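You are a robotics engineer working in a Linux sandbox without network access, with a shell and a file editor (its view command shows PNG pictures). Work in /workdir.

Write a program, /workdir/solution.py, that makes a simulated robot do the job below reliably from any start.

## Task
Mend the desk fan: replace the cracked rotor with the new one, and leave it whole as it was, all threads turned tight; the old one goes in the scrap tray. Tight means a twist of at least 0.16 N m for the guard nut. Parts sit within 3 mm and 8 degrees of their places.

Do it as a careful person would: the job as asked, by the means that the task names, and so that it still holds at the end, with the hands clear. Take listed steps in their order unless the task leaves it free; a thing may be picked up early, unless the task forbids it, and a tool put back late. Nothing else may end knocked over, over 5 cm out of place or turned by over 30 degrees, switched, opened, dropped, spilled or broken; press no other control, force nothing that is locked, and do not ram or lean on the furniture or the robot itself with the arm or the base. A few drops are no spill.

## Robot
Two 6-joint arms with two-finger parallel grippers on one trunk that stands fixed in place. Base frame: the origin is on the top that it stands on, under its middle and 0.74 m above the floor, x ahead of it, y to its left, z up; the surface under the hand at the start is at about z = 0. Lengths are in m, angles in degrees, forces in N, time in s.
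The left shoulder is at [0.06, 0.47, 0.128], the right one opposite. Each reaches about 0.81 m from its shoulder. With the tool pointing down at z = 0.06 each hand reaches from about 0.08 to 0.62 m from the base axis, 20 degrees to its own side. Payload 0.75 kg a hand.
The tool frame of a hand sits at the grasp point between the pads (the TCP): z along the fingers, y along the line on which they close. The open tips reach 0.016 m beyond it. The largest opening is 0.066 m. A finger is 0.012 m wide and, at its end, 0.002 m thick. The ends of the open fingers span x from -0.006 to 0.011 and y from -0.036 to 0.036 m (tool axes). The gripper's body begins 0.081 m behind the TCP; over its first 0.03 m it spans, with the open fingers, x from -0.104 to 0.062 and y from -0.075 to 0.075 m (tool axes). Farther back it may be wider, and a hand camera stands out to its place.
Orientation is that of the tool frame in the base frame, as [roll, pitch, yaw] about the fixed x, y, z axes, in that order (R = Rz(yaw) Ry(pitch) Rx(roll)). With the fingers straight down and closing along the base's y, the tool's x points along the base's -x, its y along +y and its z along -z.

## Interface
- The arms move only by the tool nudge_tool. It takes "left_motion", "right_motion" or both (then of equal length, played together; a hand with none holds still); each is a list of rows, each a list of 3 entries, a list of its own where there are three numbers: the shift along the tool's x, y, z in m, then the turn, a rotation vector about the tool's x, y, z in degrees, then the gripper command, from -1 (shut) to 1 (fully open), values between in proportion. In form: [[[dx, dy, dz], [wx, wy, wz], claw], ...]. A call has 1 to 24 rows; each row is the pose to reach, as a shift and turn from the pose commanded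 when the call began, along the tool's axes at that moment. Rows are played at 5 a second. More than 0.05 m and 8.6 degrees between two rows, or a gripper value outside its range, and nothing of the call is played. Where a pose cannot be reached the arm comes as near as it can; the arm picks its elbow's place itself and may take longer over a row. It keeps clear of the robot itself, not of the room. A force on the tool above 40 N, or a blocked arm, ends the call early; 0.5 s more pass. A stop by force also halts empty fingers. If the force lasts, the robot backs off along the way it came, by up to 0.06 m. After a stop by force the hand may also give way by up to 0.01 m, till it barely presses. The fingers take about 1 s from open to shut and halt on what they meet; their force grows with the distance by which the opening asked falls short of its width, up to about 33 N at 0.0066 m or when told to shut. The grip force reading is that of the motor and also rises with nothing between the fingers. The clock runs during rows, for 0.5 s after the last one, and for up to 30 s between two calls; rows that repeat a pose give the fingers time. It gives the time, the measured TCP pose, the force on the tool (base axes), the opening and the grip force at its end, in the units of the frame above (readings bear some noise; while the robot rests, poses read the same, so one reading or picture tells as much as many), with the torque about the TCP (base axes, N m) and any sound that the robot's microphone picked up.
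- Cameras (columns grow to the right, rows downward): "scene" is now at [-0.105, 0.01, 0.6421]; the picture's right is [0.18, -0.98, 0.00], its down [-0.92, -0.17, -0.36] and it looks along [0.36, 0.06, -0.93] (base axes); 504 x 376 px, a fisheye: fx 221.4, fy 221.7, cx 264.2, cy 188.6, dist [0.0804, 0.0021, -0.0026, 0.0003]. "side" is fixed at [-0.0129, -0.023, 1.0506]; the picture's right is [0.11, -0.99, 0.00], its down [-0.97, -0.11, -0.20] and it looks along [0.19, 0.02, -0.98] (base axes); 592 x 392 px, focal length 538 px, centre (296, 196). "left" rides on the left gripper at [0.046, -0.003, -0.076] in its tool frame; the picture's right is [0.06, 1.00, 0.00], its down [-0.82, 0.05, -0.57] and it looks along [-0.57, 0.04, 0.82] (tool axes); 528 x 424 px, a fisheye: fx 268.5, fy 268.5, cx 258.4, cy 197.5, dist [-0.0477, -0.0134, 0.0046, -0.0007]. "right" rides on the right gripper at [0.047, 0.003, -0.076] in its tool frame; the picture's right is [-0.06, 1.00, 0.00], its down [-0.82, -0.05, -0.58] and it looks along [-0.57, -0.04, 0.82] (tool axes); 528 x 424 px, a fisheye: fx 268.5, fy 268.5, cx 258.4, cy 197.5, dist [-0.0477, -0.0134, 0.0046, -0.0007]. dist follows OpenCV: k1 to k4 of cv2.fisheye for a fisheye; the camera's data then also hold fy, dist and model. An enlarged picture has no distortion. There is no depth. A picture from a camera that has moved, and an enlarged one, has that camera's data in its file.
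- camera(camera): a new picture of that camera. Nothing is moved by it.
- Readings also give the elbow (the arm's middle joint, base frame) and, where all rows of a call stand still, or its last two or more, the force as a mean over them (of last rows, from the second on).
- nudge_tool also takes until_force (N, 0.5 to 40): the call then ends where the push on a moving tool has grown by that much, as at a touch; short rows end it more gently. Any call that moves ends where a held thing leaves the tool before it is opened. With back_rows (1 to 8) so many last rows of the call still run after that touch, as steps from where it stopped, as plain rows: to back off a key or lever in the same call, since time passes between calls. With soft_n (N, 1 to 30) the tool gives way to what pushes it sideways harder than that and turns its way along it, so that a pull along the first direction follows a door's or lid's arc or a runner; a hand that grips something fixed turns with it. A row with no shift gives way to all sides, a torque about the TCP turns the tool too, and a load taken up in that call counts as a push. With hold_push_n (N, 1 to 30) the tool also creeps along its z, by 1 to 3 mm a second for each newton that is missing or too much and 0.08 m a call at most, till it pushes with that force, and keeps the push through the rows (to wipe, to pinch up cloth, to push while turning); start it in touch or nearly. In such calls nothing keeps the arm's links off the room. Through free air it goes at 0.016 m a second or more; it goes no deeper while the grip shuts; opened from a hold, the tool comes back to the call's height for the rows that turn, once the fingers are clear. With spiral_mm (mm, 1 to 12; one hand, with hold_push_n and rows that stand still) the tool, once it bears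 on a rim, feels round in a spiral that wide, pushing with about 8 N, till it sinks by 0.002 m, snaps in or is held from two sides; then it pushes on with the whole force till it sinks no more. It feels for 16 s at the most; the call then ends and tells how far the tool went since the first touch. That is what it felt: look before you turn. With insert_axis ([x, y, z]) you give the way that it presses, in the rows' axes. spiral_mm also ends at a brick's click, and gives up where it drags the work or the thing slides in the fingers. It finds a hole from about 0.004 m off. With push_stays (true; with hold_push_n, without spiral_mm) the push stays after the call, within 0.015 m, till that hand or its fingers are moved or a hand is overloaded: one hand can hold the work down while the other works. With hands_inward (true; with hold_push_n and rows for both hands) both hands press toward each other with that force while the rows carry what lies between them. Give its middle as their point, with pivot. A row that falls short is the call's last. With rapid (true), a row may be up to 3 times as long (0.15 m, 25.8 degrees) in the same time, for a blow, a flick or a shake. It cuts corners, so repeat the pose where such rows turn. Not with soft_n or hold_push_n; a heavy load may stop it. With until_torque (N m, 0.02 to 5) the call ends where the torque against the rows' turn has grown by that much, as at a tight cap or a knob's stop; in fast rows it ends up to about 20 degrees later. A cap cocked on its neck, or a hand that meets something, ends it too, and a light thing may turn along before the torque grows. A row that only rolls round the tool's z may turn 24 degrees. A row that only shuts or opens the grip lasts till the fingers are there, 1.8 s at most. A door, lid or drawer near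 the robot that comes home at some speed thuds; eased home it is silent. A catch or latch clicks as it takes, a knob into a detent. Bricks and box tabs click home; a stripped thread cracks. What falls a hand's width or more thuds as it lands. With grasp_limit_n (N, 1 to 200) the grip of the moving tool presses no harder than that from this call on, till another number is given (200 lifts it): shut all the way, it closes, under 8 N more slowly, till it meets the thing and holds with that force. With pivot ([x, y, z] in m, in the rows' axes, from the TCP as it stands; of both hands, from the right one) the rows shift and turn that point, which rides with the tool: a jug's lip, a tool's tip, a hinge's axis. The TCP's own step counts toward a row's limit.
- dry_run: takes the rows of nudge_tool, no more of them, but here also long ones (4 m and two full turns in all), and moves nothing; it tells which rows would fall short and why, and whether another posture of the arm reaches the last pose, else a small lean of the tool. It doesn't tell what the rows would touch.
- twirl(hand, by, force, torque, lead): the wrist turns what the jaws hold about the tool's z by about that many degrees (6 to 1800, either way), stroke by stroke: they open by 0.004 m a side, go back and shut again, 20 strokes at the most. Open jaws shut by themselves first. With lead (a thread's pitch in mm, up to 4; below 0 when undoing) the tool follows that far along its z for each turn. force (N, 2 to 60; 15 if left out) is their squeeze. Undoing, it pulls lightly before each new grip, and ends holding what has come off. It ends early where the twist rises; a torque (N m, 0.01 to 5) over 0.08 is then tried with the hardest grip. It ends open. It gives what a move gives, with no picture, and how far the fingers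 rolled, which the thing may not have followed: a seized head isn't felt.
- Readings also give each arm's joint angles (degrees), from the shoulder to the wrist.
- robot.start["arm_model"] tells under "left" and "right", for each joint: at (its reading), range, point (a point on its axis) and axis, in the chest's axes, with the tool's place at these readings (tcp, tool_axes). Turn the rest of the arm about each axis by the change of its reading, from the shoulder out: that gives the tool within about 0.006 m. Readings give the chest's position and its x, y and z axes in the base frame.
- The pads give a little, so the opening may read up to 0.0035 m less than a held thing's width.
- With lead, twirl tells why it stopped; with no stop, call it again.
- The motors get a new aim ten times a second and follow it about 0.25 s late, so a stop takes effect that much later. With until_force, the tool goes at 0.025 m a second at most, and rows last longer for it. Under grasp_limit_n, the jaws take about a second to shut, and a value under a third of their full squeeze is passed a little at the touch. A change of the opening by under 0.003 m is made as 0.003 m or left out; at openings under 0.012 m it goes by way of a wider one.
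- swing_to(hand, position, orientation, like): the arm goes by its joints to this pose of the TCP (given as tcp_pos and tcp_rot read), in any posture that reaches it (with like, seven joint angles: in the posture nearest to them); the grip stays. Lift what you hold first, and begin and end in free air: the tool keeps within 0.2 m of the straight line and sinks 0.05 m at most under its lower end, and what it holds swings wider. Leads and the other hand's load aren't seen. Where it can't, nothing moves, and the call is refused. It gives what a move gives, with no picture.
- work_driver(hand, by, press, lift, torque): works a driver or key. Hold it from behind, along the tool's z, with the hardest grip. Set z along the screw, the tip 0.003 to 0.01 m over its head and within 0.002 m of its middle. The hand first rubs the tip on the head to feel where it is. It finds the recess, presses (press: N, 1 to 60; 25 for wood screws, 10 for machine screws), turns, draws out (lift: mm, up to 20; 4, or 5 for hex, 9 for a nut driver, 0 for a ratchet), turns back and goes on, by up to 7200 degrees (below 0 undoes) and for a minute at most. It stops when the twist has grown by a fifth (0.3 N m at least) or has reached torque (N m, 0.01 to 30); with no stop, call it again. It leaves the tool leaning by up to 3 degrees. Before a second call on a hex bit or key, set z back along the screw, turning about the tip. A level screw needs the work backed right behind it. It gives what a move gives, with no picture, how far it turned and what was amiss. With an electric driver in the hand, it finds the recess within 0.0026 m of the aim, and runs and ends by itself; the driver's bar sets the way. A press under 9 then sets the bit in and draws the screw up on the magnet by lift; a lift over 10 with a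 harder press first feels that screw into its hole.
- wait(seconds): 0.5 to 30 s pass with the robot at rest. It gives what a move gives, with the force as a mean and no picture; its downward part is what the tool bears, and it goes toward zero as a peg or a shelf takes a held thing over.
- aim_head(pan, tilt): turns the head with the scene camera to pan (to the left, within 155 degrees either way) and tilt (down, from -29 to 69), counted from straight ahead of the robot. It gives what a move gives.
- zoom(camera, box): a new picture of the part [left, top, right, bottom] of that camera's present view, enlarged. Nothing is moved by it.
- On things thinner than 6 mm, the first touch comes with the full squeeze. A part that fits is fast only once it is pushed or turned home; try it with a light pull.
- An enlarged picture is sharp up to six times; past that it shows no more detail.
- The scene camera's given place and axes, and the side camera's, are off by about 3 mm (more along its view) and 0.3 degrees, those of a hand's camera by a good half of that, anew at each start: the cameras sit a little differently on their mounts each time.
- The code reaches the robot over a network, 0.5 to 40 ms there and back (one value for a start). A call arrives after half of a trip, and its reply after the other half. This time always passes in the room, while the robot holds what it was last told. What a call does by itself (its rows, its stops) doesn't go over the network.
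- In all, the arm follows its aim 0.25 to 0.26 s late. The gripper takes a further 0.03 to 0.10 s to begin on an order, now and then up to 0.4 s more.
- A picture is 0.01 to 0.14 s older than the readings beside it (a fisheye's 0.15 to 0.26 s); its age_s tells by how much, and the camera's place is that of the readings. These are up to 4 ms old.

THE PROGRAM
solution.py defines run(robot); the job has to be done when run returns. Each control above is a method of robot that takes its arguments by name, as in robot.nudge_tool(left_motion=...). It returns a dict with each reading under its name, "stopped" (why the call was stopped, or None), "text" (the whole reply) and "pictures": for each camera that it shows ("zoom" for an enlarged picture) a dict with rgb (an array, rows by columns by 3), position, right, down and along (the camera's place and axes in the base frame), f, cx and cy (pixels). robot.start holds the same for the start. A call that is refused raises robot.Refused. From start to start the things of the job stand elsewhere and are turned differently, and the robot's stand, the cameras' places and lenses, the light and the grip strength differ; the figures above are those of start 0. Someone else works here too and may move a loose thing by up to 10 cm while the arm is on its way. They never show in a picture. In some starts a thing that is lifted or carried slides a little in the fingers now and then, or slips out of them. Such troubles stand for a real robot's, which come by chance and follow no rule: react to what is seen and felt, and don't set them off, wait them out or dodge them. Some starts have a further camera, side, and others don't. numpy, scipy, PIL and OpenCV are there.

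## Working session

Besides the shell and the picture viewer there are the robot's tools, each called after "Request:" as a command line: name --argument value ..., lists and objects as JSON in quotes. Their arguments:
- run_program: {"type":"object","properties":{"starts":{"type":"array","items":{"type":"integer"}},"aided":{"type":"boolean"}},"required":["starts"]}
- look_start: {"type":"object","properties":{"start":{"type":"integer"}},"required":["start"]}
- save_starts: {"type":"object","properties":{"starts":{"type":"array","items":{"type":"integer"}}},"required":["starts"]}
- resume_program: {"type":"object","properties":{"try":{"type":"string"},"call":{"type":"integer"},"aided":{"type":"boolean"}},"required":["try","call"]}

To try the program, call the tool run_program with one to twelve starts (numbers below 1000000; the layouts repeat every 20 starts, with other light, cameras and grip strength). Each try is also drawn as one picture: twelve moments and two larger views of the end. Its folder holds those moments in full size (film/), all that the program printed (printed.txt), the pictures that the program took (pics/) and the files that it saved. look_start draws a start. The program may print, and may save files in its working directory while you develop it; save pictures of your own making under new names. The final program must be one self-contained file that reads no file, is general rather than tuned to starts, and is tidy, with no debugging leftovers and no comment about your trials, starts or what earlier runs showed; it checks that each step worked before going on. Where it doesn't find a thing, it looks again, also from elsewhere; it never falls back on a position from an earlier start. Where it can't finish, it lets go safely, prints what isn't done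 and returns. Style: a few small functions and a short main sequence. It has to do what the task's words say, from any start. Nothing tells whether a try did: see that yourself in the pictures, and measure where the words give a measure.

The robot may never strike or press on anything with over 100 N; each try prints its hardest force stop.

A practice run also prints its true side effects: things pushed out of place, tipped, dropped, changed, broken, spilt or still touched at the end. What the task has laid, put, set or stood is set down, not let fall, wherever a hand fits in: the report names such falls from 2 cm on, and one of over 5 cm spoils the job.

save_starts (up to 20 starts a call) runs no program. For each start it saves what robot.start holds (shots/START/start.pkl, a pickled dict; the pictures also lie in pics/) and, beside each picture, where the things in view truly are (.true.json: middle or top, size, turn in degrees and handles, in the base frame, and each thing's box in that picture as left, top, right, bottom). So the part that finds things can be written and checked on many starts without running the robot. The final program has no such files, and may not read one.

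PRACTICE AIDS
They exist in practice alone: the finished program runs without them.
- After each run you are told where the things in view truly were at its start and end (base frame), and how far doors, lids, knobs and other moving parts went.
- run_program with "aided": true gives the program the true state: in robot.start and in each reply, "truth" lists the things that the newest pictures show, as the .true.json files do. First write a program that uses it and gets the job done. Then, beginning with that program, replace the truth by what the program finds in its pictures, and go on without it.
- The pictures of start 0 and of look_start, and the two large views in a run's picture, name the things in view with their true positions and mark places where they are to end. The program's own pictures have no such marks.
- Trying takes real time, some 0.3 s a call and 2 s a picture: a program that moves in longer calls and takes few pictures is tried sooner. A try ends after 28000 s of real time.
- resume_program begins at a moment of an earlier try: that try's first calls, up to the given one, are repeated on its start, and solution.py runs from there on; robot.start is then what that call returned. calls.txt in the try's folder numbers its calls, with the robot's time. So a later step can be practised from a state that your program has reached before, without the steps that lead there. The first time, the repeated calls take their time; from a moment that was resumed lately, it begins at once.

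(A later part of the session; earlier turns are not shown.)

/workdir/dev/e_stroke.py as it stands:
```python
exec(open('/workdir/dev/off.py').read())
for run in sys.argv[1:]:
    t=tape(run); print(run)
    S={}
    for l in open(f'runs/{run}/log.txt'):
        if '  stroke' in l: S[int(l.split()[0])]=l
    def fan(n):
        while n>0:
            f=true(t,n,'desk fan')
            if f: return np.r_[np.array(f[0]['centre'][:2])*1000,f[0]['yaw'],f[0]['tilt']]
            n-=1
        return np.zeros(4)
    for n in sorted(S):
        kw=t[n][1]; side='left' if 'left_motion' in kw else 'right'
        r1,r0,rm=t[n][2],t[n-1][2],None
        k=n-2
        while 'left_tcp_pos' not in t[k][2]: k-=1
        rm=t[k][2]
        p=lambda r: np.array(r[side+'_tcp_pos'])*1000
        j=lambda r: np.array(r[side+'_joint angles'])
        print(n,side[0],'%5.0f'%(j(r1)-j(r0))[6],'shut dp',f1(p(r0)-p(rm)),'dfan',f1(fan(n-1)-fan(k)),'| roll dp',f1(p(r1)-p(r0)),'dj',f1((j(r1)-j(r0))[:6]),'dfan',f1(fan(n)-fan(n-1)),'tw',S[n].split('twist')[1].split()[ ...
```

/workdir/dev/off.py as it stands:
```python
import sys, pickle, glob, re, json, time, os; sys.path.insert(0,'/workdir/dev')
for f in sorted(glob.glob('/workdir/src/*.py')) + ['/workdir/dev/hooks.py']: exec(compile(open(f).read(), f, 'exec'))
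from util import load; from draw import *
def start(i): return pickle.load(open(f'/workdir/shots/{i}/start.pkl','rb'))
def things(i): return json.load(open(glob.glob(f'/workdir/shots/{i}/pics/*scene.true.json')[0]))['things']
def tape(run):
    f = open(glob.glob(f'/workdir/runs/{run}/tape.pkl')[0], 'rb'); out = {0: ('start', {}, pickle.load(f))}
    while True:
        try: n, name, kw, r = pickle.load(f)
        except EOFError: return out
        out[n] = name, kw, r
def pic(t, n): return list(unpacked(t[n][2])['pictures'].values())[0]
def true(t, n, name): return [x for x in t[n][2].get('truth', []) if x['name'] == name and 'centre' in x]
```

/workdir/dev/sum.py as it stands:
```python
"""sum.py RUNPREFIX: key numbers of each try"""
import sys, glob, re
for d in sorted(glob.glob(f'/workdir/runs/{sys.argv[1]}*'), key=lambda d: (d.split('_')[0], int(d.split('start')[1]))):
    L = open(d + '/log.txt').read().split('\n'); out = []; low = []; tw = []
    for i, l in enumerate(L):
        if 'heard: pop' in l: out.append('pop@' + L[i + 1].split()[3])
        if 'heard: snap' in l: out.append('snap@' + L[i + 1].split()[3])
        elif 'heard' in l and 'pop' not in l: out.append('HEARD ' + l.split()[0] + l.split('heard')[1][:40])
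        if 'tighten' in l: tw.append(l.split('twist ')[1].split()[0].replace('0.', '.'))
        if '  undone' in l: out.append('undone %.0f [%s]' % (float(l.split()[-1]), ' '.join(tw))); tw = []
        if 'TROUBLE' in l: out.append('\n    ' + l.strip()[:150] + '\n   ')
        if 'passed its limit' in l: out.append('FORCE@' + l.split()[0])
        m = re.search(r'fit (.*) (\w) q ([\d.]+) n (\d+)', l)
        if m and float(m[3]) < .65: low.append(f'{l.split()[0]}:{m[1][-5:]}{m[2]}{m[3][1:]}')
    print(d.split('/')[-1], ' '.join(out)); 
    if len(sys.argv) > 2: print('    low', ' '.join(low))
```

Request:
run_program --starts '[10,16,15,5,17,18]' --aided true

```text
start 10: the program ran to its end; ended at 655 s after 396 calls; force stops 0; side effects: none; picture: runs/048_start10/film.png
truly, at the start (base frame, m): desk fan middle [0.324, 0.072, 0.053], turned -89.0 degrees; fan guard middle [0.324, 0.072, 0.104], turned -89.0 degrees; new rotor middle [0.262, -0.215, 0.014], turned -103.0 degrees; guard nut middle [0.323, 0.162, 0.106], turned -89.0 degrees; guard nut middle [0.326, -0.018, 0.106], turned -89.0 degrees; cracked rotor middle [0.323, 0.07, 0.078], turned -89.0 degrees; scrap tray top [0.272, 0.305, 0.004], turned -85.0 degrees; scrap tray middle [0.272, 0.305, 0.015], turned -85.0 degrees; leaflet middle [0.554, 0.089, 0.133], turned -87.0 degrees
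truly, at the end (base frame, m): desk fan middle [0.372, 0.109, 0.053], turned -43.0 degrees; fan guard middle [0.083, 0.184, 0.009], turned -172.0 degrees; new rotor middle [0.262, -0.215, 0.014], turned -103.0 degrees; guard nut middle [0.349, 0.493, 0.008], turned -40.0 degrees; guard nut middle [0.165, -0.09, 0.008], turned -74.0 degrees; cracked rotor middle [0.372, 0.106, 0.078], turned -43.0 degrees; scrap tray top [0.272, 0.305, 0.004], turned -85.0 degrees; scrap tray middle [0.272, 0.305, 0.015], turned -85.0 degrees; leaflet middle [0.554, 0.089, 0.133], turned -87.0 degrees
Trouble in scrapping the cracked rotor: the right fingers hold 0.0086 m, not 0.004 m
Trouble in scrapping the cracked rotor: the right fingers hold 0.0088 m, not 0.004 m
Trouble in scrapping the cracked rotor: the right fingers hold 0.0084 m, not 0.004 m
Trouble in scrapping the cracked rotor: the right fingers hold 0.0102 m, not 0.004 m
Trouble in scrapping the cracked rotor: the right hand is blocked
Not done: scrapping the cracked rotor, fitting the new rotor, fitting the guard, doing up the right nut, doing up the left nut, leaving the fan in its place

start 16: the program ran to its end; ended at 1308 s after 844 calls; force stops 0; side effects: none; picture: runs/048_start16/film.png
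truly, at the start (base frame, m): desk fan middle [0.345, 0.054, 0.053], turned -59.0 degrees; fan guard middle [0.345, 0.054, 0.104], turned -59.0 degrees; new rotor middle [0.367, -0.19, 0.014], turned -82.0 degrees; guard nut middle [0.298, 0.131, 0.106], turned -59.0 degrees; guard nut middle [0.391, -0.023, 0.106], turned -59.0 degrees; cracked rotor middle [0.344, 0.052, 0.078], turned -59.0 degrees; scrap tray top [0.32, 0.318, 0.004], turned -80.0 degrees; scrap tray middle [0.32, 0.318, 0.015], turned -80.0 degrees; leaflet middle [0.614, 0.083, 0.133], turned -87.0 degrees
truly, at the end (base frame, m): desk fan middle [0.384, -0.001, 0.053], turned -65.0 degrees; fan guard middle [0.177, 0.082, 0.009], turned -160.0 degrees; new rotor middle [0.383, -0.003, 0.078], turned -70.0 degrees; guard nut middle [0.035, 0.186, 0.008], turned -173.0 degrees; guard nut middle [0.165, -0.095, 0.008], turned -39.0 degrees; cracked rotor middle [0.32, 0.326, 0.018], turned -67.0 degrees; scrap tray top [0.321, 0.317, 0.004], turned -80.0 degrees; scrap tray middle [0.321, 0.317, 0.015], turned -80.0 degrees
Trouble in taking the left nut off: stopped in row 8 (left hand): the held thing left the tool; the commanded pose is now the measured one
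Trouble in taking the left nut off: stopped in row 10 (left hand): the held thing left the tool; the commanded pose is now the measured one
Trouble in taking the left nut off: stopped in row 10 (left hand): the held thing left the tool; the commanded pose is now the measured one
Trouble in fitting the guard: the guard stands on its studs
Trouble in fitting the guard: the guard stands on its studs
Trouble in fitting the guard: the guard stands on its studs
Trouble in fitting the guard: the guard stands on its studs
Trouble in fitting the guard: the guard stands on its studs
Not done: fitting the guard, doing up the right nut, doing up the left nut, leaving the fan in its place

start 15: the program ran to its end; ended at 1109 s after 689 calls; force stops 0; side effects: none; picture: runs/048_start15/film.png
truly, at the start (base frame, m): desk fan middle [0.303, -0.092, 0.053], turned -102.0 degrees; fan guard middle [0.303, -0.092, 0.104], turned -102.0 degrees; new rotor middle [0.198, -0.312, 0.014], turned -120.0 degrees; guard nut middle [0.322, -0.004, 0.106], turned -102.0 degrees; guard nut middle [0.284, -0.18, 0.106], turned -102.0 degrees; cracked rotor middle [0.301, -0.094, 0.078], turned -102.0 degrees; scrap tray top [0.211, 0.193, 0.004], turned -122.0 degrees; leaflet middle [0.572, -0.091, 0.133], turned -82.0 degrees; scrap tray middle [0.211, 0.193, 0.015], turned -122.0 degrees
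truly, at the end (base frame, m): desk fan middle [0.311, -0.094, 0.053], turned -96.0 degrees; fan guard middle [0.311, -0.094, 0.104], turned -96.0 degrees; new rotor middle [0.309, -0.096, 0.078], turned -96.0 degrees; guard nut middle [0.32, -0.005, 0.107], turned 74.0 degrees; guard nut middle [0.302, -0.184, 0.107], turned 35.0 degrees; cracked rotor middle [0.212, 0.19, 0.018], turned -56.0 degrees; scrap tray top [0.211, 0.193, 0.004], turned -122.0 degrees; scrap tray middle [0.211, 0.193, 0.015], turned -122.0 degrees
Trouble in fitting the new rotor: the new rotor is not where it was
The fan is mended.

start 5: the program ran to its end; ended at 1109 s after 704 calls; force stops 0; side effects: none; picture: runs/048_start5/film.png
truly, at the start (base frame, m): desk fan middle [0.368, -0.021, 0.053], turned -95.0 degrees; fan guard middle [0.368, -0.021, 0.104], turned -95.0 degrees; new rotor middle [0.352, -0.235, 0.014], turned -92.0 degrees; guard nut middle [0.376, 0.069, 0.106], turned -95.0 degrees; guard nut middle [0.361, -0.111, 0.106], turned -95.0 degrees; cracked rotor middle [0.366, -0.022, 0.078], turned -95.0 degrees; scrap tray top [0.219, 0.24, 0.004], turned -83.0 degrees; scrap tray middle [0.219, 0.24, 0.015], turned -83.0 degrees; leaflet middle [0.606, -0.013, 0.133], turned -94.0 degrees
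truly, at the end (base frame, m): desk fan middle [0.394, -0.008, 0.053], turned -74.0 degrees; fan guard middle [0.187, -0.066, 0.009], turned -16.0 degrees; new rotor middle [0.393, -0.01, 0.078], turned -74.0 degrees; guard nut middle [0.173, 0.07, 0.008], turned -124.0 degrees; guard nut middle [0.011, -0.19, 0.008], turned -41.0 degrees; cracked rotor middle [0.221, 0.23, 0.018], turned -94.0 degrees; scrap tray top [0.221, 0.238, 0.004], turned -83.0 degrees; scrap tray middle [0.221, 0.238, 0.015], turned -83.0 degrees
Trouble in fitting the guard: the guard stands on its studs
Trouble in fitting the guard: the guard stands on its studs
Trouble in fitting the guard: the guard stands on its studs
Trouble in fitting the guard: the fan is not where it was
Trouble in fitting the guard: the guard stands on its studs
Not done: fitting the guard, doing up the right nut, doing up the left nut, leaving the fan in its place

start 17: the program ran to its end; ended at 1069 s after 670 calls; force stops 0; side effects: none; picture: runs/048_start17/film.png
truly, at the start (base frame, m): desk fan middle [0.318, -0.048, 0.053], turned -87.0 degrees; fan guard middle [0.318, -0.048, 0.104], turned -87.0 degrees; new rotor middle [0.217, -0.305, 0.014], turned 129.0 degrees; guard nut middle [0.314, 0.042, 0.106], turned -87.0 degrees; guard nut middle [0.322, -0.138, 0.106], turned -87.0 degrees; cracked rotor middle [0.317, -0.05, 0.078], turned -87.0 degrees; scrap tray top [0.162, 0.221, 0.004], turned -120.0 degrees; leaflet middle [0.563, -0.071, 0.133], turned -88.0 degrees; scrap tray middle [0.162, 0.221, 0.015], turned -120.0 degrees
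truly, at the end (base frame, m): desk fan middle [0.335, -0.054, 0.053], turned -88.0 degrees; fan guard middle [0.335, -0.054, 0.104], turned -88.0 degrees; new rotor middle [0.336, -0.052, 0.078], turned 98.0 degrees; guard nut middle [0.332, 0.036, 0.107], turned 41.0 degrees; guard nut middle [0.338, -0.144, 0.107], turned -23.0 degrees; cracked rotor middle [0.164, 0.21, 0.018], turned -12.0 degrees; scrap tray top [0.163, 0.219, 0.004], turned -120.0 degrees; scrap tray middle [0.163, 0.219, 0.015], turned -120.0 degrees
Trouble in leaving the fan in its place: the right hand is blocked
The fan is mended.

start 18: the program ran to its end; ended at 1037 s after 638 calls; force stops 0; side effects: none; picture: runs/048_start18/film.png
truly, at the start (base frame, m): desk fan middle [0.28, -0.03, 0.053], turned -104.0 degrees; fan guard middle [0.28, -0.03, 0.104], turned -104.0 degrees; new rotor middle [0.323, -0.251, 0.014], turned 170.0 degrees; guard nut middle [0.301, 0.058, 0.106], turned -104.0 degrees; guard nut middle [0.259, -0.117, 0.106], turned -104.0 degrees; cracked rotor middle [0.278, -0.031, 0.078], turned -104.0 degrees; scrap tray top [0.148, 0.232, 0.004], turned -117.0 degrees; leaflet middle [0.546, -0.013, 0.133], turned -87.0 degrees; scrap tray middle [0.148, 0.232, 0.015], turned -117.0 degrees
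truly, at the end (base frame, m): desk fan middle [0.28, -0.041, 0.053], turned -115.0 degrees; fan guard middle [0.28, -0.041, 0.104], turned -115.0 degrees; new rotor middle [0.278, -0.04, 0.078], turned -170.0 degrees; guard nut middle [0.319, 0.04, 0.107], turned 43.0 degrees; guard nut middle [0.242, -0.123, 0.107], turned 37.0 degrees; cracked rotor middle [0.148, 0.227, 0.018], turned -154.0 degrees; scrap tray top [0.148, 0.232, 0.004], turned -117.0 degrees; scrap tray middle [0.148, 0.232, 0.015], turned -117.0 degrees
The fan is mended.
```

```bash
cd /workdir && cp -r src bak/src048; python3 dev/sum.py 048 | cut -c1-200; cat dev/lg.sh; dev/lg.sh 048_start10 3 200 | head -70
```

```text
048_start5 pop@14 snap@12 
    413  665 TROUBLE fitting the guard the guard stands on its studs
    
    482  772 TROUBLE fitting the guard the guard stands on its studs
    
    547  871 TROUBLE fitting the guard the guard stands on its studs
    
    607  963 TROUBLE fitting the guard the fan is not where it was
    
    675 1065 TROUBLE fitting the guard the guard stands on its studs
   
048_start10 
    264  440 TROUBLE scrapping the cracked rotor the right fingers hold 0.0086 m, not 0.004 m
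    
    291  486 TROUBLE scrapping the cracked rotor the right fingers hold 0.0088 m, not 0.004 m
    
    320  534 TROUBLE scrapping the cracked rotor the right fingers hold 0.0084 m, not 0.004 m
    
    354  590 TROUBLE scrapping the cracked rotor the right fingers hold 0.0102 m, not 0.004 m
    
    385  640 TROUBLE scrapping the cracked rotor the right hand is blocked
   
048_start15 pop@14 
    352  551 TROUBLE fitting the new rotor the new rotor is not where it was
    snap@6 undone -24 [.19 .38] undone -28 [.27]
048_start16 
    162  273 TROUBLE taking the left nut off stopped in row 8 (left hand): the held thing left the tool; the commanded pose is now the measured one
    
    191  317 TROUBLE taking the left nut off stopped in row 10 (left hand): the held thing left the tool; the commanded pose is now the measured one
    
    228  378 TROUBLE taking the left nut off stopped in row 10 (left hand): the held thing left the tool; the commanded pose is now the measured one
    pop@17 snap@9 
    523  822 TROUBLE fitting the guard the guard stands on its studs
    
    597  935 TROUBLE fitting the guard the guard stands on its studs
    
    671 1048 TROUBLE fitting the guard the guard stands on its studs
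    
    747 1163 TROUBLE fitting the guard the guard stands on its studs
    
    813 1262 TROUBLE fitting the guard the guard stands on its studs
   
048_start17 pop@20 snap@9 undone -39 [.25 .31] undone -70 [.25 .33] 
    636 1020 TROUBLE leaving the fan in its place the right hand is blocked
   
048_start18 pop@20 snap@9 undone -63 [.21 .33] undone -30 [.23 .27 .29]
#!/bin/bash
# lg.sh RUN [first step]: compact log
sed -n "/==== step ${2:-0}/,\$p" /workdir/runs/$1/log.txt | grep -v '^  File\|^    [a-z~^]\|^Traceback' | sed 's/ sd \[[^]]*\]//' | cut -c1-${3:-200}
 248  415 ==== step 3 scrapping the cracked rotor
 251  417   fit fan S q 0.98 n 200 d [1.6 0.2 -3.3 0.1 0.1 -0.3] at [372.3 100.5 95.7] y-46 t0.1 TRUE [370.0 100.0 53.0] y-45.0 t0
 254  420   fit scrap tray S q 0.78 n 80 d [-6.1 -3.8 2.7 0.4 0.3 4.5] at [272.9 306.2 2.7] y-86 t0.5 TRUE [272.0 305.0 15.0] y-85.0 t0
 258  430   fit fan r q 0.90 n 174 d [-5.4 0.1 -5.8 0.4 -0.3 2.4] at [366.9 100.6 93.2] y-43 t0.5 TRUE [370.0 100.0 53.0] y-45.0 t0
 258  430   tilt right [-1.5 0.2 0.0]
 259  433   settle 1 [-1.4 0.2 1.4 -0.1 -0.3 0.3] bias [0.0 1.4 4.6 0.5 -0.3 0.1]
 260  433   fit fan r q 0.86 n 168 d [0.2 0.0 1.4 0.2 0.0 -0.1] at [366.9 100.3 94.1] y-44 t0.2 TRUE [370.0 100.0 53.0] y-45.0 t0
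 263  439   settle 2 [-1.4 -0.3 2.0 0.4 -0.1 0.1] bias [0.2 2.0 8.5 0.8 -0.4 0.1]
 264  440 TROUBLE scrapping the cracked rotor the right fingers hold 0.0086 m, not 0.004 m
 275  455   fit fan S q 0.98 n 201 d [1.6 2.6 -3.5 0.1 0.0 -0.3] at [373.9 103.2 95.5] y-46 t0.1 TRUE [371.0 103.0 53.0] y-46.0 t0
 278  458   fit scrap tray S q 0.78 n 80 d [-6.4 -4.2 3.2 0.4 0.4 4.5] at [272.6 305.8 3.2] y-85 t0.6 TRUE [272.0 305.0 15.0] y-85.0 t0
 282  469   fit fan r q 0.90 n 175 d [-5.8 -0.2 -6.0 0.1 -0.0 2.2] at [368.2 103.0 93.0] y-44 t0.1 TRUE [371.0 103.0 53.0] y-46.0 t0
 282  469   tilt right [-1.5 0.1 0.0]
 283  472   settle 1 [0.5 0.4 -1.5 -0.2 -0.1 0.0] bias [0.5 2.3 7.4 0.6 -0.5 0.1]
 284  472   fit fan r q 0.84 n 166 d [0.1 -0.1 0.8 0.2 -0.0 0.1] at [368.3 102.8 93.7] y-44 t0.2 TRUE [371.0 103.0 53.0] y-46.0 t0
 290  485   settle 5 [-0.3 0.4 1.9 0.2 -0.2 -0.0] bias [1.2 2.2 7.7 0.7 -0.6 -0.0]
 291  486 TROUBLE scrapping the cracked rotor the right fingers hold 0.0088 m, not 0.004 m
 303  501   fit fan S q 0.99 n 201 d [1.8 1.6 -3.6 0.1 0.0 -0.7] at [375.7 104.8 95.4] y-47 t0.1 TRUE [373.0 104.0 53.0] y-46.0 t0
 306  504   fit scrap tray S q 0.79 n 80 d [-6.0 -3.8 2.6 0.4 0.4 4.5] at [273.0 306.2 2.6] y-86 t0.6 TRUE [272.0 305.0 15.0] y-85.0 t0
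 310  514   fit fan r q 0.90 n 175 d [-5.8 -0.3 -6.0 -0.0 -0.2 2.0] at [369.9 104.5 93.0] y-45 t0.2 TRUE [373.0 104.0 53.0] y-46.0 t0
 310  514   tilt right [-1.7 0.0 0.0]
 311  517   settle 1 [-0.9 -0.8 -0.5 0.0 0.2 0.1] bias [0.6 1.6 7.3 0.7 -0.4 0.0]
 312  517   fit fan r q 0.67 n 169 d [-0.3 -0.3 0.5 0.2 0.1 0.4] at [369.4 104.2 93.4] y-44 t0.2 TRUE [373.0 104.0 53.0] y-46.0 t0
 319  533   settle 5 [-0.4 -0.1 -3.2 -0.1 0.1 0.0] bias [0.9 1.3 6.2 0.6 -0.4 -0.1]
 320  534 TROUBLE scrapping the cracked rotor the right fingers hold 0.0084 m, not 0.004 m
 334  551   fit fan S q 0.98 n 201 d [-3.0 3.3 -3.2 0.1 0.1 3.7] at [372.7 108.0 95.8] y-43 t0.1 TRUE [371.0 108.0 53.0] y-43.0 t0
 337  554   fit scrap tray S q 0.80 n 80 d [-6.5 -4.2 3.2 0.4 0.3 4.5] at [272.5 305.8 3.2] y-86 t0.5 TRUE [272.0 305.0 15.0] y-85.0 t0
 341  564   fit fan r q 0.89 n 177 d [-5.3 -0.5 -7.0 0.1 0.1 2.2] at [367.4 107.5 92.0] y-41 t0.2 TRUE [371.0 108.0 53.0] y-43.0 t0
 341  564   tilt right [-1.5 0.1 0.0]
 346  576   settle 5 [0.0 -1.5 0.8 0.0 -0.1 -0.1] bias [0.6 1.1 7.5 0.7 -0.5 -0.1]
 347  576   fit fan r q 0.87 n 169 d [0.0 0.4 0.9 0.1 -0.1 0.0] at [367.6 107.9 92.8] y-41 t0.1 TRUE [371.0 108.0 53.0] y-43.0 t0
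 353  589   settle 5 [0.4 0.3 1.3 0.3 -0.0 -0.2] bias [-0.5 2.4 6.2 0.6 -0.4 0.1]
 354  590 TROUBLE scrapping the cracked rotor the right fingers hold 0.0102 m, not 0.004 m
 369  609   fit fan S q 0.99 n 201 d [1.0 2.0 -3.1 0.1 0.0 -0.1] at [373.7 110.0 95.9] y-43 t0.1 TRUE [371.0 110.0 53.0] y-43.0 t0
 372  612   fit scrap tray S q 0.81 n 80 d [-6.1 -3.9 2.7 0.4 0.4 4.5] at [272.9 306.1 2.7] y-85 t0.6 TRUE [272.0 305.0 15.0] y-85.0 t0
 376  621   fit fan r q 0.93 n 176 d [-6.0 -0.6 -6.3 0.0 -0.1 2.3] at [367.7 109.5 92.7] y-41 t0.1 TRUE [371.0 110.0 53.0] y-43.0 t0
 376  621   tilt right [-1.6 -0.0 0.0]
 377  624   settle 1 [0.6 0.6 -0.4 -0.0 0.0 -0.1] bias [-0.1 2.9 6.0 0.6 -0.4 0.1]
 378  624   fit fan r q 0.84 n 168 d [0.7 0.1 0.3 0.2 0.1 -0.1] at [368.3 109.5 92.9] y-41 t0.2 TRUE [371.0 110.0 53.0] y-43.0 t0
 385  640   settle 5 [1.6 3.5 7.8 2.4 -1.2 -0.5] bias [-2.0 -0.1 2.5 -0.3 -0.1 0.4]
 385  640 TROUBLE scrapping the cracked rotor the right hand is blocked
```

```bash
cd /workdir && cat dev/e_drift.py; python3 dev/e_drift.py 048_start10; python3 dev/e_stroke.py 048_start10 048_start5 048_start18 | cut -c1-190
```

```text
exec(open('/workdir/dev/off.py').read())
for run in sys.argv[1:]:
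    t=tape(run); last=None; print(run)
    L={}
    for l in open(f'runs/{run}/log.txt'):
        if 'stroke' in l or '====' in l: L[int(l.split()[0])]=l.strip()[9:90]
    for n in sorted(t):
        f=true(t,n,'desk fan')
        if f:
            s=np.r_[np.array(f[0]['centre'][:2])*1000,f[0]['yaw']]
            if last is None or np.abs(s-last).max()>1.5 :
                print(n,t[n][0],f1(s),f[0]['tilt'],L.get(n,'')); last=s; continue
        if n in L and '===' in L[n]: print(n,L[n])
048_start10
0 start [324.0 72.0 -89.0] 0 
33 nudge_tool [326.0 72.0 -89.0] 0  stroke -332 3 j7 -166.0 twist -0.05 [328.7 -19.4 118.1] 0.0252 [-10.2 -19.3  -4.
77 nudge_tool [327.0 71.0 -91.0] 0 
107 ==== step 1 taking the left nut off
124 nudge_tool [327.0 71.0 -89.0] 0 
132 nudge_tool [331.0 72.0 -85.0] 0   stroke -332 3 j7 -166.4 twist -0.06 [321.7 153.6 119.6] 0.0252 [-7.7 10.   0.1]
139 nudge_tool [335.0 74.0 -81.0] 0   stroke -332 3 j7 -166.2 twist -0.07 [319.7 154.7 121.3] 0.025 [-1.4  1.3  6.3]
146 nudge_tool [348.0 78.0 -71.0] 0   stroke -332 3 j7 -165.9 twist -0.12 [316.7 155.9 121.8] 0.025 [-6.3  6.5  0.6]
153 nudge_tool [357.0 83.0 -63.0] 0   stroke -332 3 j7 -165.8 twist -0.06 [313.9 155.6 123.6] 0.025 [-4.7  4.1  2.2]
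160 nudge_tool [362.0 89.0 -55.0] 0   stroke -332 3 j7 -166.5 twist -0.04 [310.0 155.3 122.2] 0.025 [-4.1  4.4  0.5]
170 nudge_tool [369.0 97.0 -48.0] 0   stroke -332 3 j7 -165.9 twist -0.07 [306.9 157.4 124.2] 0.025 [-7.3  9.3  0. ]
178 nudge_tool [370.0 100.0 -45.0] 0   stroke -263 200 j7 -166.3 twist -0.06 [305.4 155.7 127.6] 0.0246 [-3.   4.7  7.
206 ==== step 2 taking the guard off
248 ==== step 3 scrapping the cracked rotor
264 nudge_tool [371.0 103.0 -45.0] 0 
292 nudge_tool [373.0 104.0 -46.0] 1 
320 nudge_tool [370.0 107.0 -42.0] 1 
354 nudge_tool [370.0 109.0 -42.0] 0 
383 nudge_tool [372.0 109.0 -43.0] 0 
048_start10
25 r   -89 shut dp [0.7 0.0 -0.6] dfan [1.0 0.0 1.0 0.0] | roll dp [0.0 -0.5 0.4] dj [-0.1 -0.1 0.0 0.1 0.0 0.0] dfan [0.0 0.0 0.0 0.0] tw -0.08 open 0.0244 0.0244
33 r  -331 shut dp [-0.1 -0.2 -1.7] dfan [0.0 0.0 0.0 0.0] | roll dp [-0.7 -0.2 -0.6] dj [0.1 0.2 0.0 -0.2 -0.1 0.4] dfan [1.0 0.0 -1.0 0.0] tw -0.05 open 0.025 0.0252
41 r  -331 shut dp [0.1 0.4 -1.1] dfan [0.0 0.0 0.0 0.0] | roll dp [0.1 0.1 -0.3] dj [0.0 0.3 0.0 -0.5 0.0 0.5] dfan [0.0 0.0 0.0 0.0] tw -0.05 open 0.0248 0.0248
48 r  -331 shut dp [0.5 0.3 -2.8] dfan [0.0 0.0 0.0 0.0] | roll dp [0.4 -0.6 -2.2] dj [-0.1 0.4 0.0 -0.3 -0.2 0.4] dfan [0.0 0.0 0.0 0.0] tw -0.04 open 0.0248 0.025
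55 r  -332 shut dp [0.8 -0.4 -3.2] dfan [0.0 0.0 0.0 0.0] | roll dp [0.0 0.1 0.3] dj [0.0 0.3 0.0 -0.6 0.0 0.6] dfan [0.0 0.0 0.0 0.0] tw -0.03 open 0.0248 0.0248
63 r  -332 shut dp [0.7 0.9 -1.0] dfan [0.0 0.0 0.0 0.0] | roll dp [-0.1 -0.1 -2.5] dj [0.0 0.3 0.0 -0.1 -0.1 0.2] dfan [0.0 0.0 0.0 0.0] tw -0.05 open 0.0248 0.0252
70 r  -332 shut dp [0.4 0.2 -1.5] dfan [0.0 0.0 0.0 0.0] | roll dp [-0.3 0.3 -0.7] dj [0.0 0.3 0.0 -0.3 0.0 0.2] dfan [0.0 -1.0 0.0 0.0] tw -0.06 open 0.0252 0.0252
78 r  -262 shut dp [0.0 0.1 0.0] dfan [1.0 0.0 -2.0 0.0] | roll dp [-0.3 0.0 0.3] dj [0.1 0.2 0.0 -0.3 0.0 0.4] dfan [-1.0 0.0 1.0 0.0] tw -0.01 open 0.0248 0.0248
125 l    89 shut dp [-0.1 0.0 -0.8] dfan [1.0 0.0 1.0 0.0] | roll dp [-1.1 0.4 0.4] dj [0.1 0.0 0.0 0.0 0.1 0.3] dfan [0.0 0.0 0.0 0.0] tw -0.03 open 0.0248 0.0248
132 l   332 shut dp [-0.3 0.3 -1.6] dfan [0.0 0.0 0.0 0.0] | roll dp [-1.2 0.7 0.0] dj [0.0 0.0 0.0 -0.1 0.1 0.4] dfan [4.0 1.0 4.0 0.0] tw -0.06 open 0.0256 0.0252
139 l   331 shut dp [-0.3 0.0 -0.7] dfan [0.0 0.0 0.0 0.0] | roll dp [-1.1 1.0 0.0] dj [0.1 0.1 0.0 -0.1 0.0 0.5] dfan [4.0 2.0 4.0 0.0] tw -0.07 open 0.025 0.025
146 l   331 shut dp [-0.3 1.1 -1.3] dfan [0.0 0.0 0.0 0.0] | roll dp [-1.2 0.7 -0.2] dj [0.0 0.0 0.0 -0.1 0.2 0.5] dfan [13.0 4.0 10.0 0.0] tw -0.12 open 0.025 0.025
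153 l   331 shut dp [-0.8 0.2 -1.9] dfan [0.0 0.0 0.0 0.0] | roll dp [-1.6 0.1 0.1] dj [0.2 0.0 0.0 0.0 0.1 0.4] dfan [9.0 5.0 8.0 0.0] tw -0.06 open 0.025 0.025
160 l   332 shut dp [-0.5 0.7 -2.1] dfan [0.0 0.0 0.0 0.0] | roll dp [-2.9 -0.1 0.0] dj [0.3 0.1 0.0 -0.1 0.3 0.6] dfan [5.0 6.0 8.0 0.0] tw -0.04 open 0.025 0.025
170 l   331 shut dp [-0.3 0.1 -1.4] dfan [0.0 0.0 -1.0 0.0] | roll dp [-0.9 1.5 0.1] dj [-0.1 0.0 0.0 -0.2 0.3 0.7] dfan [7.0 8.0 8.0 0.0] tw -0.07 open 0.025 0.025
178 l   262 shut dp [-0.2 -0.2 -0.4] dfan [-1.0 0.0 0.0 0.0] | roll dp [-0.4 0.7 0.7] dj [0.1 0.0 0.0 -0.1 -0.1 0.4] dfan [2.0 3.0 3.0 0.0] tw -0.06 open 0.0246 0.0246
048_start5
24 r   -89 shut dp [0.1 -0.4 -0.3] dfan [1.0 0.0 1.0 0.0] | roll dp [0.1 -0.9 0.2] dj [0.0 0.0 0.0 -0.1 -0.1 0.1] dfan [0.0 0.0 0.0 0.0] tw -0.04 open 0.0244 0.0242
33 r  -331 shut dp [-0.3 -1.3 -2.7] dfan [-1.0 0.0 0.0 0.0] | roll dp [0.0 0.2 0.2] dj [0.1 0.1 0.0 -0.1 -0.1 0.1] dfan [0.0 0.0 -1.0 0.0] tw -0.03 open 0.0253 0.0251
40 r  -331 shut dp [0.6 0.1 -1.1] dfan [0.0 0.0 0.0 0.0] | roll dp [-0.4 -0.4 0.0] dj [0.1 0.0 0.0 0.0 -0.1 0.2] dfan [0.0 0.0 0.0 0.0] tw -0.05 open 0.0249 0.0251
47 r  -331 shut dp [-0.2 -0.8 -1.8] dfan [-1.0 0.0 0.0 0.0] | roll dp [0.0 0.0 0.4] dj [0.0 0.0 0.0 -0.2 0.0 0.2] dfan [0.0 0.0 0.0 0.0] tw -0.07 open 0.0249 0.0249
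54 r  -331 shut dp [0.8 -0.3 -0.1] dfan [0.0 0.0 0.0 0.0] | roll dp [0.0 -0.1 0.2] dj [0.0 0.1 0.0 0.0 0.0 0.1] dfan [0.0 0.0 0.0 0.0] tw -0.04 open 0.0249 0.0249
61 r  -331 shut dp [0.6 -0.8 -1.5] dfan [0.0 -1.0 -1.0 0.0] | roll dp [0.0 0.0 0.4] dj [0.0 0.0 0.0 -0.1 -0.1 0.2] dfan [0.0 0.0 0.0 0.0] tw -0.03 open 0.0249 0.0249
68 r  -331 shut dp [0.6 -0.5 -2.9] dfan [0.0 0.0 0.0 0.0] | roll dp [0.7 -0.4 0.4] dj [0.0 0.0 0.0 -0.1 -0.1 0.1] dfan [0.0 0.0 0.0 0.0] tw -0.01 open 0.0249 0.0251
76 r  -264 shut dp [-0.5 -0.4 -1.4] dfan [1.0 0.0 -1.0 0.0] | roll dp [0.9 -0.4 0.2] dj [-0.1 0.0 0.0 -0.1 0.0 0.0] dfan [0.0 0.0 0.0 0.0] tw -0.01 open 0.0246 0.0246
124 l    89 shut dp [0.2 -0.4 -0.4] dfan [0.0 0.0 1.0 0.0] | roll dp [-1.6 0.6 0.2] dj [0.0 0.1 0.0 -0.2 0.1 0.6] dfan [0.0 0.0 0.0 0.0] tw -0.07 open 0.0249 0.0249
131 l   331 shut dp [-0.8 1.1 -3.1] dfan [0.0 0.0 0.0 0.0] | roll dp [2.0 1.8 0.5] dj [-0.2 0.2 0.0 -0.4 -0.4 0.5] dfan [5.0 1.0 2.0 0.0] tw -0.04 open 0.0257 0.0251
138 l   331 shut dp [0.1 1.0 -3.1] dfan [0.0 0.0 0.0 0.0] | roll dp [1.1 1.8 0.1] dj [-0.2 0.0 0.0 -0.1 -0.1 0.2] dfan [3.0 2.0 2.0 0.0] tw -0.02 open 0.0251 0.0251
145 l   331 shut dp [1.3 1.0 -0.5] dfan [0.0 0.0 0.0 0.0] | roll dp [-0.4 1.6 -0.7] dj [-0.1 0.1 0.0 0.0 0.0 0.4] dfan [3.0 2.0 3.0 0.0] tw -0.02 open 0.0251 0.0251
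152 l   331 shut dp [0.0 0.5 -1.3] dfan [0.0 0.0 0.0 0.0] | roll dp [-0.1 2.3 0.3] dj [-0.2 0.1 0.0 -0.2 0.2 0.7] dfan [6.0 3.0 5.0 0.0] tw -0.05 open 0.0251 0.0251
159 l   331 shut dp [0.0 0.9 -1.5] dfan [0.0 0.0 0.0 0.0] | roll dp [-0.7 1.8 0.0] dj [-0.1 0.1 0.0 -0.2 0.1 0.7] dfan [8.0 3.0 6.0 0.0] tw -0.07 open 0.0251 0.0251
165 l   331 shut dp [0.2 0.5 0.6] dfan [0.0 0.0 1.0 0.0] | roll dp [0.0 -0.1 1.1] dj [0.0 -0.1 0.0 0.0 0.0 0.0] dfan [0.0 0.0 0.0 0.0] tw -0.03 open 0.0249 0.0249
173 l   263 shut dp [-0.2 0.2 -0.2] dfan [0.0 0.0 0.0 0.0] | roll dp [-0.4 2.0 0.7] dj [-0.1 0.0 0.0 -0.1 -0.2 0.7] dfan [1.0 1.0 1.0 0.0] tw -0.05 open 0.0246 0.0246
048_start18
24 r   -90 shut dp [0.1 0.1 0.0] dfan [0.0 1.0 0.0 0.0] | roll dp [0.0 -0.5 0.1] dj [0.1 0.0 0.0 0.0 -0.2 0.2] dfan [0.0 0.0 0.0 0.0] tw -0.02 open 0.0248 0.0248
33 r  -332 shut dp [0.4 -0.5 -0.9] dfan [0.0 -1.0 0.0 0.0] | roll dp [-1.4 -1.7 -1.0] dj [0.1 0.1 0.0 -0.1 0.1 0.7] dfan [-1.0 -1.0 0.0 0.0] tw -0.06 open 0.0256 0.0252
40 r  -332 shut dp [0.8 -0.6 -2.0] dfan [0.0 -1.0 0.0 0.0] | roll dp [-1.6 -0.2 -0.1] dj [0.1 0.1 0.0 0.0 0.1 0.3] dfan [1.0 -1.0 -1.0 0.0] tw -0.07 open 0.0248 0.0248
47 r  -331 shut dp [0.4 -0.5 -1.1] dfan [0.0 0.0 -1.0 0.0] | roll dp [-0.7 0.0 -0.5] dj [0.1 0.0 0.0 0.0 0.0 0.1] dfan [0.0 -1.0 -1.0 0.0] tw 0.01 open 0.0248 0.0248
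55 r  -331 shut dp [0.1 -0.7 -2.2] dfan [0.0 0.0 0.0 0.0] | roll dp [-2.0 -0.8 0.3] dj [0.1 0.0 0.0 -0.2 0.0 0.6] dfan [1.0 -3.0 -1.0 0.0] tw -0.03 open 0.0248 0.0248
62 r  -331 shut dp [0.5 -1.3 -1.8] dfan [0.0 0.0 -1.0 0.0] | roll dp [-1.3 0.0 -0.2] dj [0.2 0.0 0.0 -0.1 -0.1 0.4] dfan [0.0 -2.0 -1.0 0.0] tw -0.05 open 0.0248 0.0248
69 r  -331 shut dp [0.1 -0.1 -1.4] dfan [0.0 0.0 0.0 0.0] | roll dp [-1.1 -0.6 0.2] dj [0.1 0.0 0.0 0.0 0.1 0.3] dfan [0.0 -1.0 -1.0 0.0] tw -0.00 open 0.0248 0.0248
76 r  -261 shut dp [-0.2 0.5 0.0] dfan [0.0 0.0 0.0 0.0] | roll dp [0.7 -0.3 0.5] dj [0.0 0.1 0.0 -0.1 -0.3 0.1] dfan [1.0 -1.0 -1.0 0.0] tw 0.02 open 0.0248 0.0248
122 l    89 shut dp [-0.4 -0.3 0.0] dfan [0.0 1.0 1.0 0.0] | roll dp [0.5 0.4 0.0] dj [0.0 0.1 0.0 -0.2 -0.2 0.2] dfan [1.0 0.0 1.0 0.0] tw 0.01 open 0.0244 0.024
129 l   331 shut dp [1.5 1.2 -1.5] dfan [0.0 0.0 0.0 0.0] | roll dp [-0.1 -0.1 -0.4] dj [0.0 0.2 0.0 -0.3 0.1 0.3] dfan [0.0 0.0 0.0 0.0] tw -0.03 open 0.0252 0.0252
136 l   331 shut dp [2.4 1.2 -1.0] dfan [0.0 0.0 0.0 0.0] | roll dp [-0.1 0.0 -0.5] dj [0.1 0.2 0.0 -0.2 -0.2 0.3] dfan [0.0 0.0 -1.0 0.0] tw -0.04 open 0.0248 0.0252
143 l   331 shut dp [0.8 0.5 -1.4] dfan [0.0 0.0 -1.0 0.0] | roll dp [-0.1 0.0 0.0] dj [0.0 0.3 0.0 -0.5 0.2 0.6] dfan [0.0 0.0 0.0 0.0] tw -0.02 open 0.0252 0.0252
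150 l   331 shut dp [0.8 1.7 -2.4] dfan [0.0 0.0 0.0 0.0] | roll dp [-0.2 0.0 0.2] dj [0.0 0.2 0.0 -0.2 0.0 0.2] dfan [0.0 0.0 0.0 0.0] tw -0.04 open 0.0248 0.0248
157 l   331 shut dp [2.1 1.3 -1.5] dfan [0.0 0.0 0.0 0.0] | roll dp [-0.1 0.0 -0.1] dj [0.0 0.1 0.0 0.0 0.1 0.1] dfan [0.0 0.0 -1.0 0.0] tw -0.02 open 0.0248 0.0252
164 l   331 shut dp [1.5 1.4 -2.1] dfan [0.0 0.0 0.0 0.0] | roll dp [0.1 -0.1 0.0] dj [0.0 0.0 0.0 0.0 0.0 0.0] dfan [0.0 0.0 0.0 0.0] tw -0.06 open 0.0248 0.0248
172 l   262 shut dp [0.3 0.2 0.2] dfan [1.0 0.0 0.0 0.0] | roll dp [0.7 1.5 0.4] dj [-0.1 0.0 0.0 -0.1 0.0 0.3] dfan [0.0 0.0 0.0 0.0] tw 0.01 open 0.0248 0.0248
477 r   279 shut dp [0.9 -1.1 -0.7] dfan [-1.0 0.0 0.0 0.0] | roll dp [0.8 0.0 -1.2] dj [0.0 0.0 0.0 0.1 -0.1 -0.1] dfan [0.0 0.0 0.0 0.0] tw 0.10 open 0.024 0.024
488 r   279 shut dp [1.8 -0.2 -0.7] dfan [0.0 0.0 -1.0 0.0] | roll dp [-0.9 0.5 -0.7] dj [0.2 0.1 0.0 -0.1 0.0 0.1] dfan [0.0 1.0 0.0 0.0] tw 0.06 open 0.0256 0.0248
500 r   279 shut dp [0.3 -1.3 -1.3] dfan [0.0 0.0 0.0 0.0] | roll dp [-0.4 -0.4 -0.8] dj [0.0 0.1 0.0 0.1 0.1 0.0] dfan [0.0 0.0 -1.0 0.0] tw 0.05 open 0.0256 0.0252
507 r   280 shut dp [-0.4 -0.2 -1.1] dfan [0.0 0.0 0.0 0.0] | roll dp [0.5 -0.3 -1.1] dj [-0.1 0.2 0.0 0.0 0.0 0.1] dfan [0.0 -1.0 0.0 0.0] tw 0.00 open 0.0256 0.0252
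514 r   280 shut dp [0.1 -0.4 -1.5] dfan [0.0 0.0 0.0 0.0] | roll dp [-0.4 -0.7 -1.7] dj [0.1 0.1 0.0 0.1 0.0 0.0] dfan [2.0 -1.0 -2.0 0.0] tw 0.07 open 0.0252 0.0248
521 r   279 shut dp [0.1 -0.8 -0.9] dfan [0.0 1.0 0.0 0.0] | roll dp [0.6 0.2 -1.8] dj [-0.1 0.2 0.0 0.1 0.0 -0.2] dfan [2.0 -2.0 -2.0 0.0] tw 0.11 open 0.0256 0.0252
528 r   235 shut dp [0.0 0.2 -0.6] dfan [-1.0 0.0 0.0 0.0] | roll dp [0.9 -0.7 -0.5] dj [-0.1 0.1 0.0 -0.1 -0.2 0.0] dfan [-1.0 0.0 1.0 0.0] tw -0.21 open 0.0248 0.024
582 l  -280 shut dp [0.8 0.9 -0.9] dfan [0.0 0.0 0.0 0.0] | roll dp [0.4 0.0 -1.0] dj [-0.1 0.2 0.0 -0.1 0.1 0.0] dfan [0.0 0.0 0.0 0.0] tw 0.07 open 0.0248 0.0248
589 l  -279 shut dp [0.1 0.4 -0.8] dfan [0.0 0.0 0.0 0.0] | roll dp [-0.3 -0.4 -1.1] dj [0.1 0.1 0.0 0.0 0.0 0.0] dfan [0.0 0.0 0.0 0.0] tw 0.06 open 0.0256 0.0256
596 l  -280 shut dp [0.2 0.1 -0.8] dfan [0.0 0.0 0.0 0.0] | roll dp [1.8 0.5 -0.9] dj [-0.1 0.1 0.0 0.0 -0.1 -0.2] dfan [1.0 0.0 0.0 0.0] tw 0.09 open 0.0248 0.0248
603 l  -279 shut dp [0.5 0.2 -0.4] dfan [0.0 1.0 0.0 0.0] | roll dp [1.5 1.2 -1.1] dj [-0.1 0.1 0.0 0.0 -0.2 0.0] dfan [0.0 0.0 0.0 0.0] tw 0.05 open 0.0252 0.0252
610 l  -279 shut dp [0.6 0.3 0.0] dfan [0.0 0.0 1.0 0.0] | roll dp [-0.7 0.2 -1.8] dj [0.0 0.1 0.0 0.2 0.1 0.0] dfan [0.0 0.0 0.0 0.0] tw 0.02 open 0.0252 0.0252
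617 l  -279 shut dp [0.4 0.7 -2.7] dfan [0.0 1.0 0.0 0.0] | roll dp [-1.1 -0.1 -0.7] dj [0.1 0.2 0.0 -0.1 -0.1 0.2] dfan [0.0 0.0 0.0 0.0] tw 0.05 open 0.0256 0.0252
624 l  -201 shut dp [0.0 0.1 -0.1] dfan [0.0 0.0 0.0 0.0] | roll dp [1.3 -0.2 -0.7] dj [0.0 0.2 0.0 -0.2 -0.2 0.1] dfan [0.0 0.0 0.0 0.0] tw -0.24 open 0.0248 0.024
```

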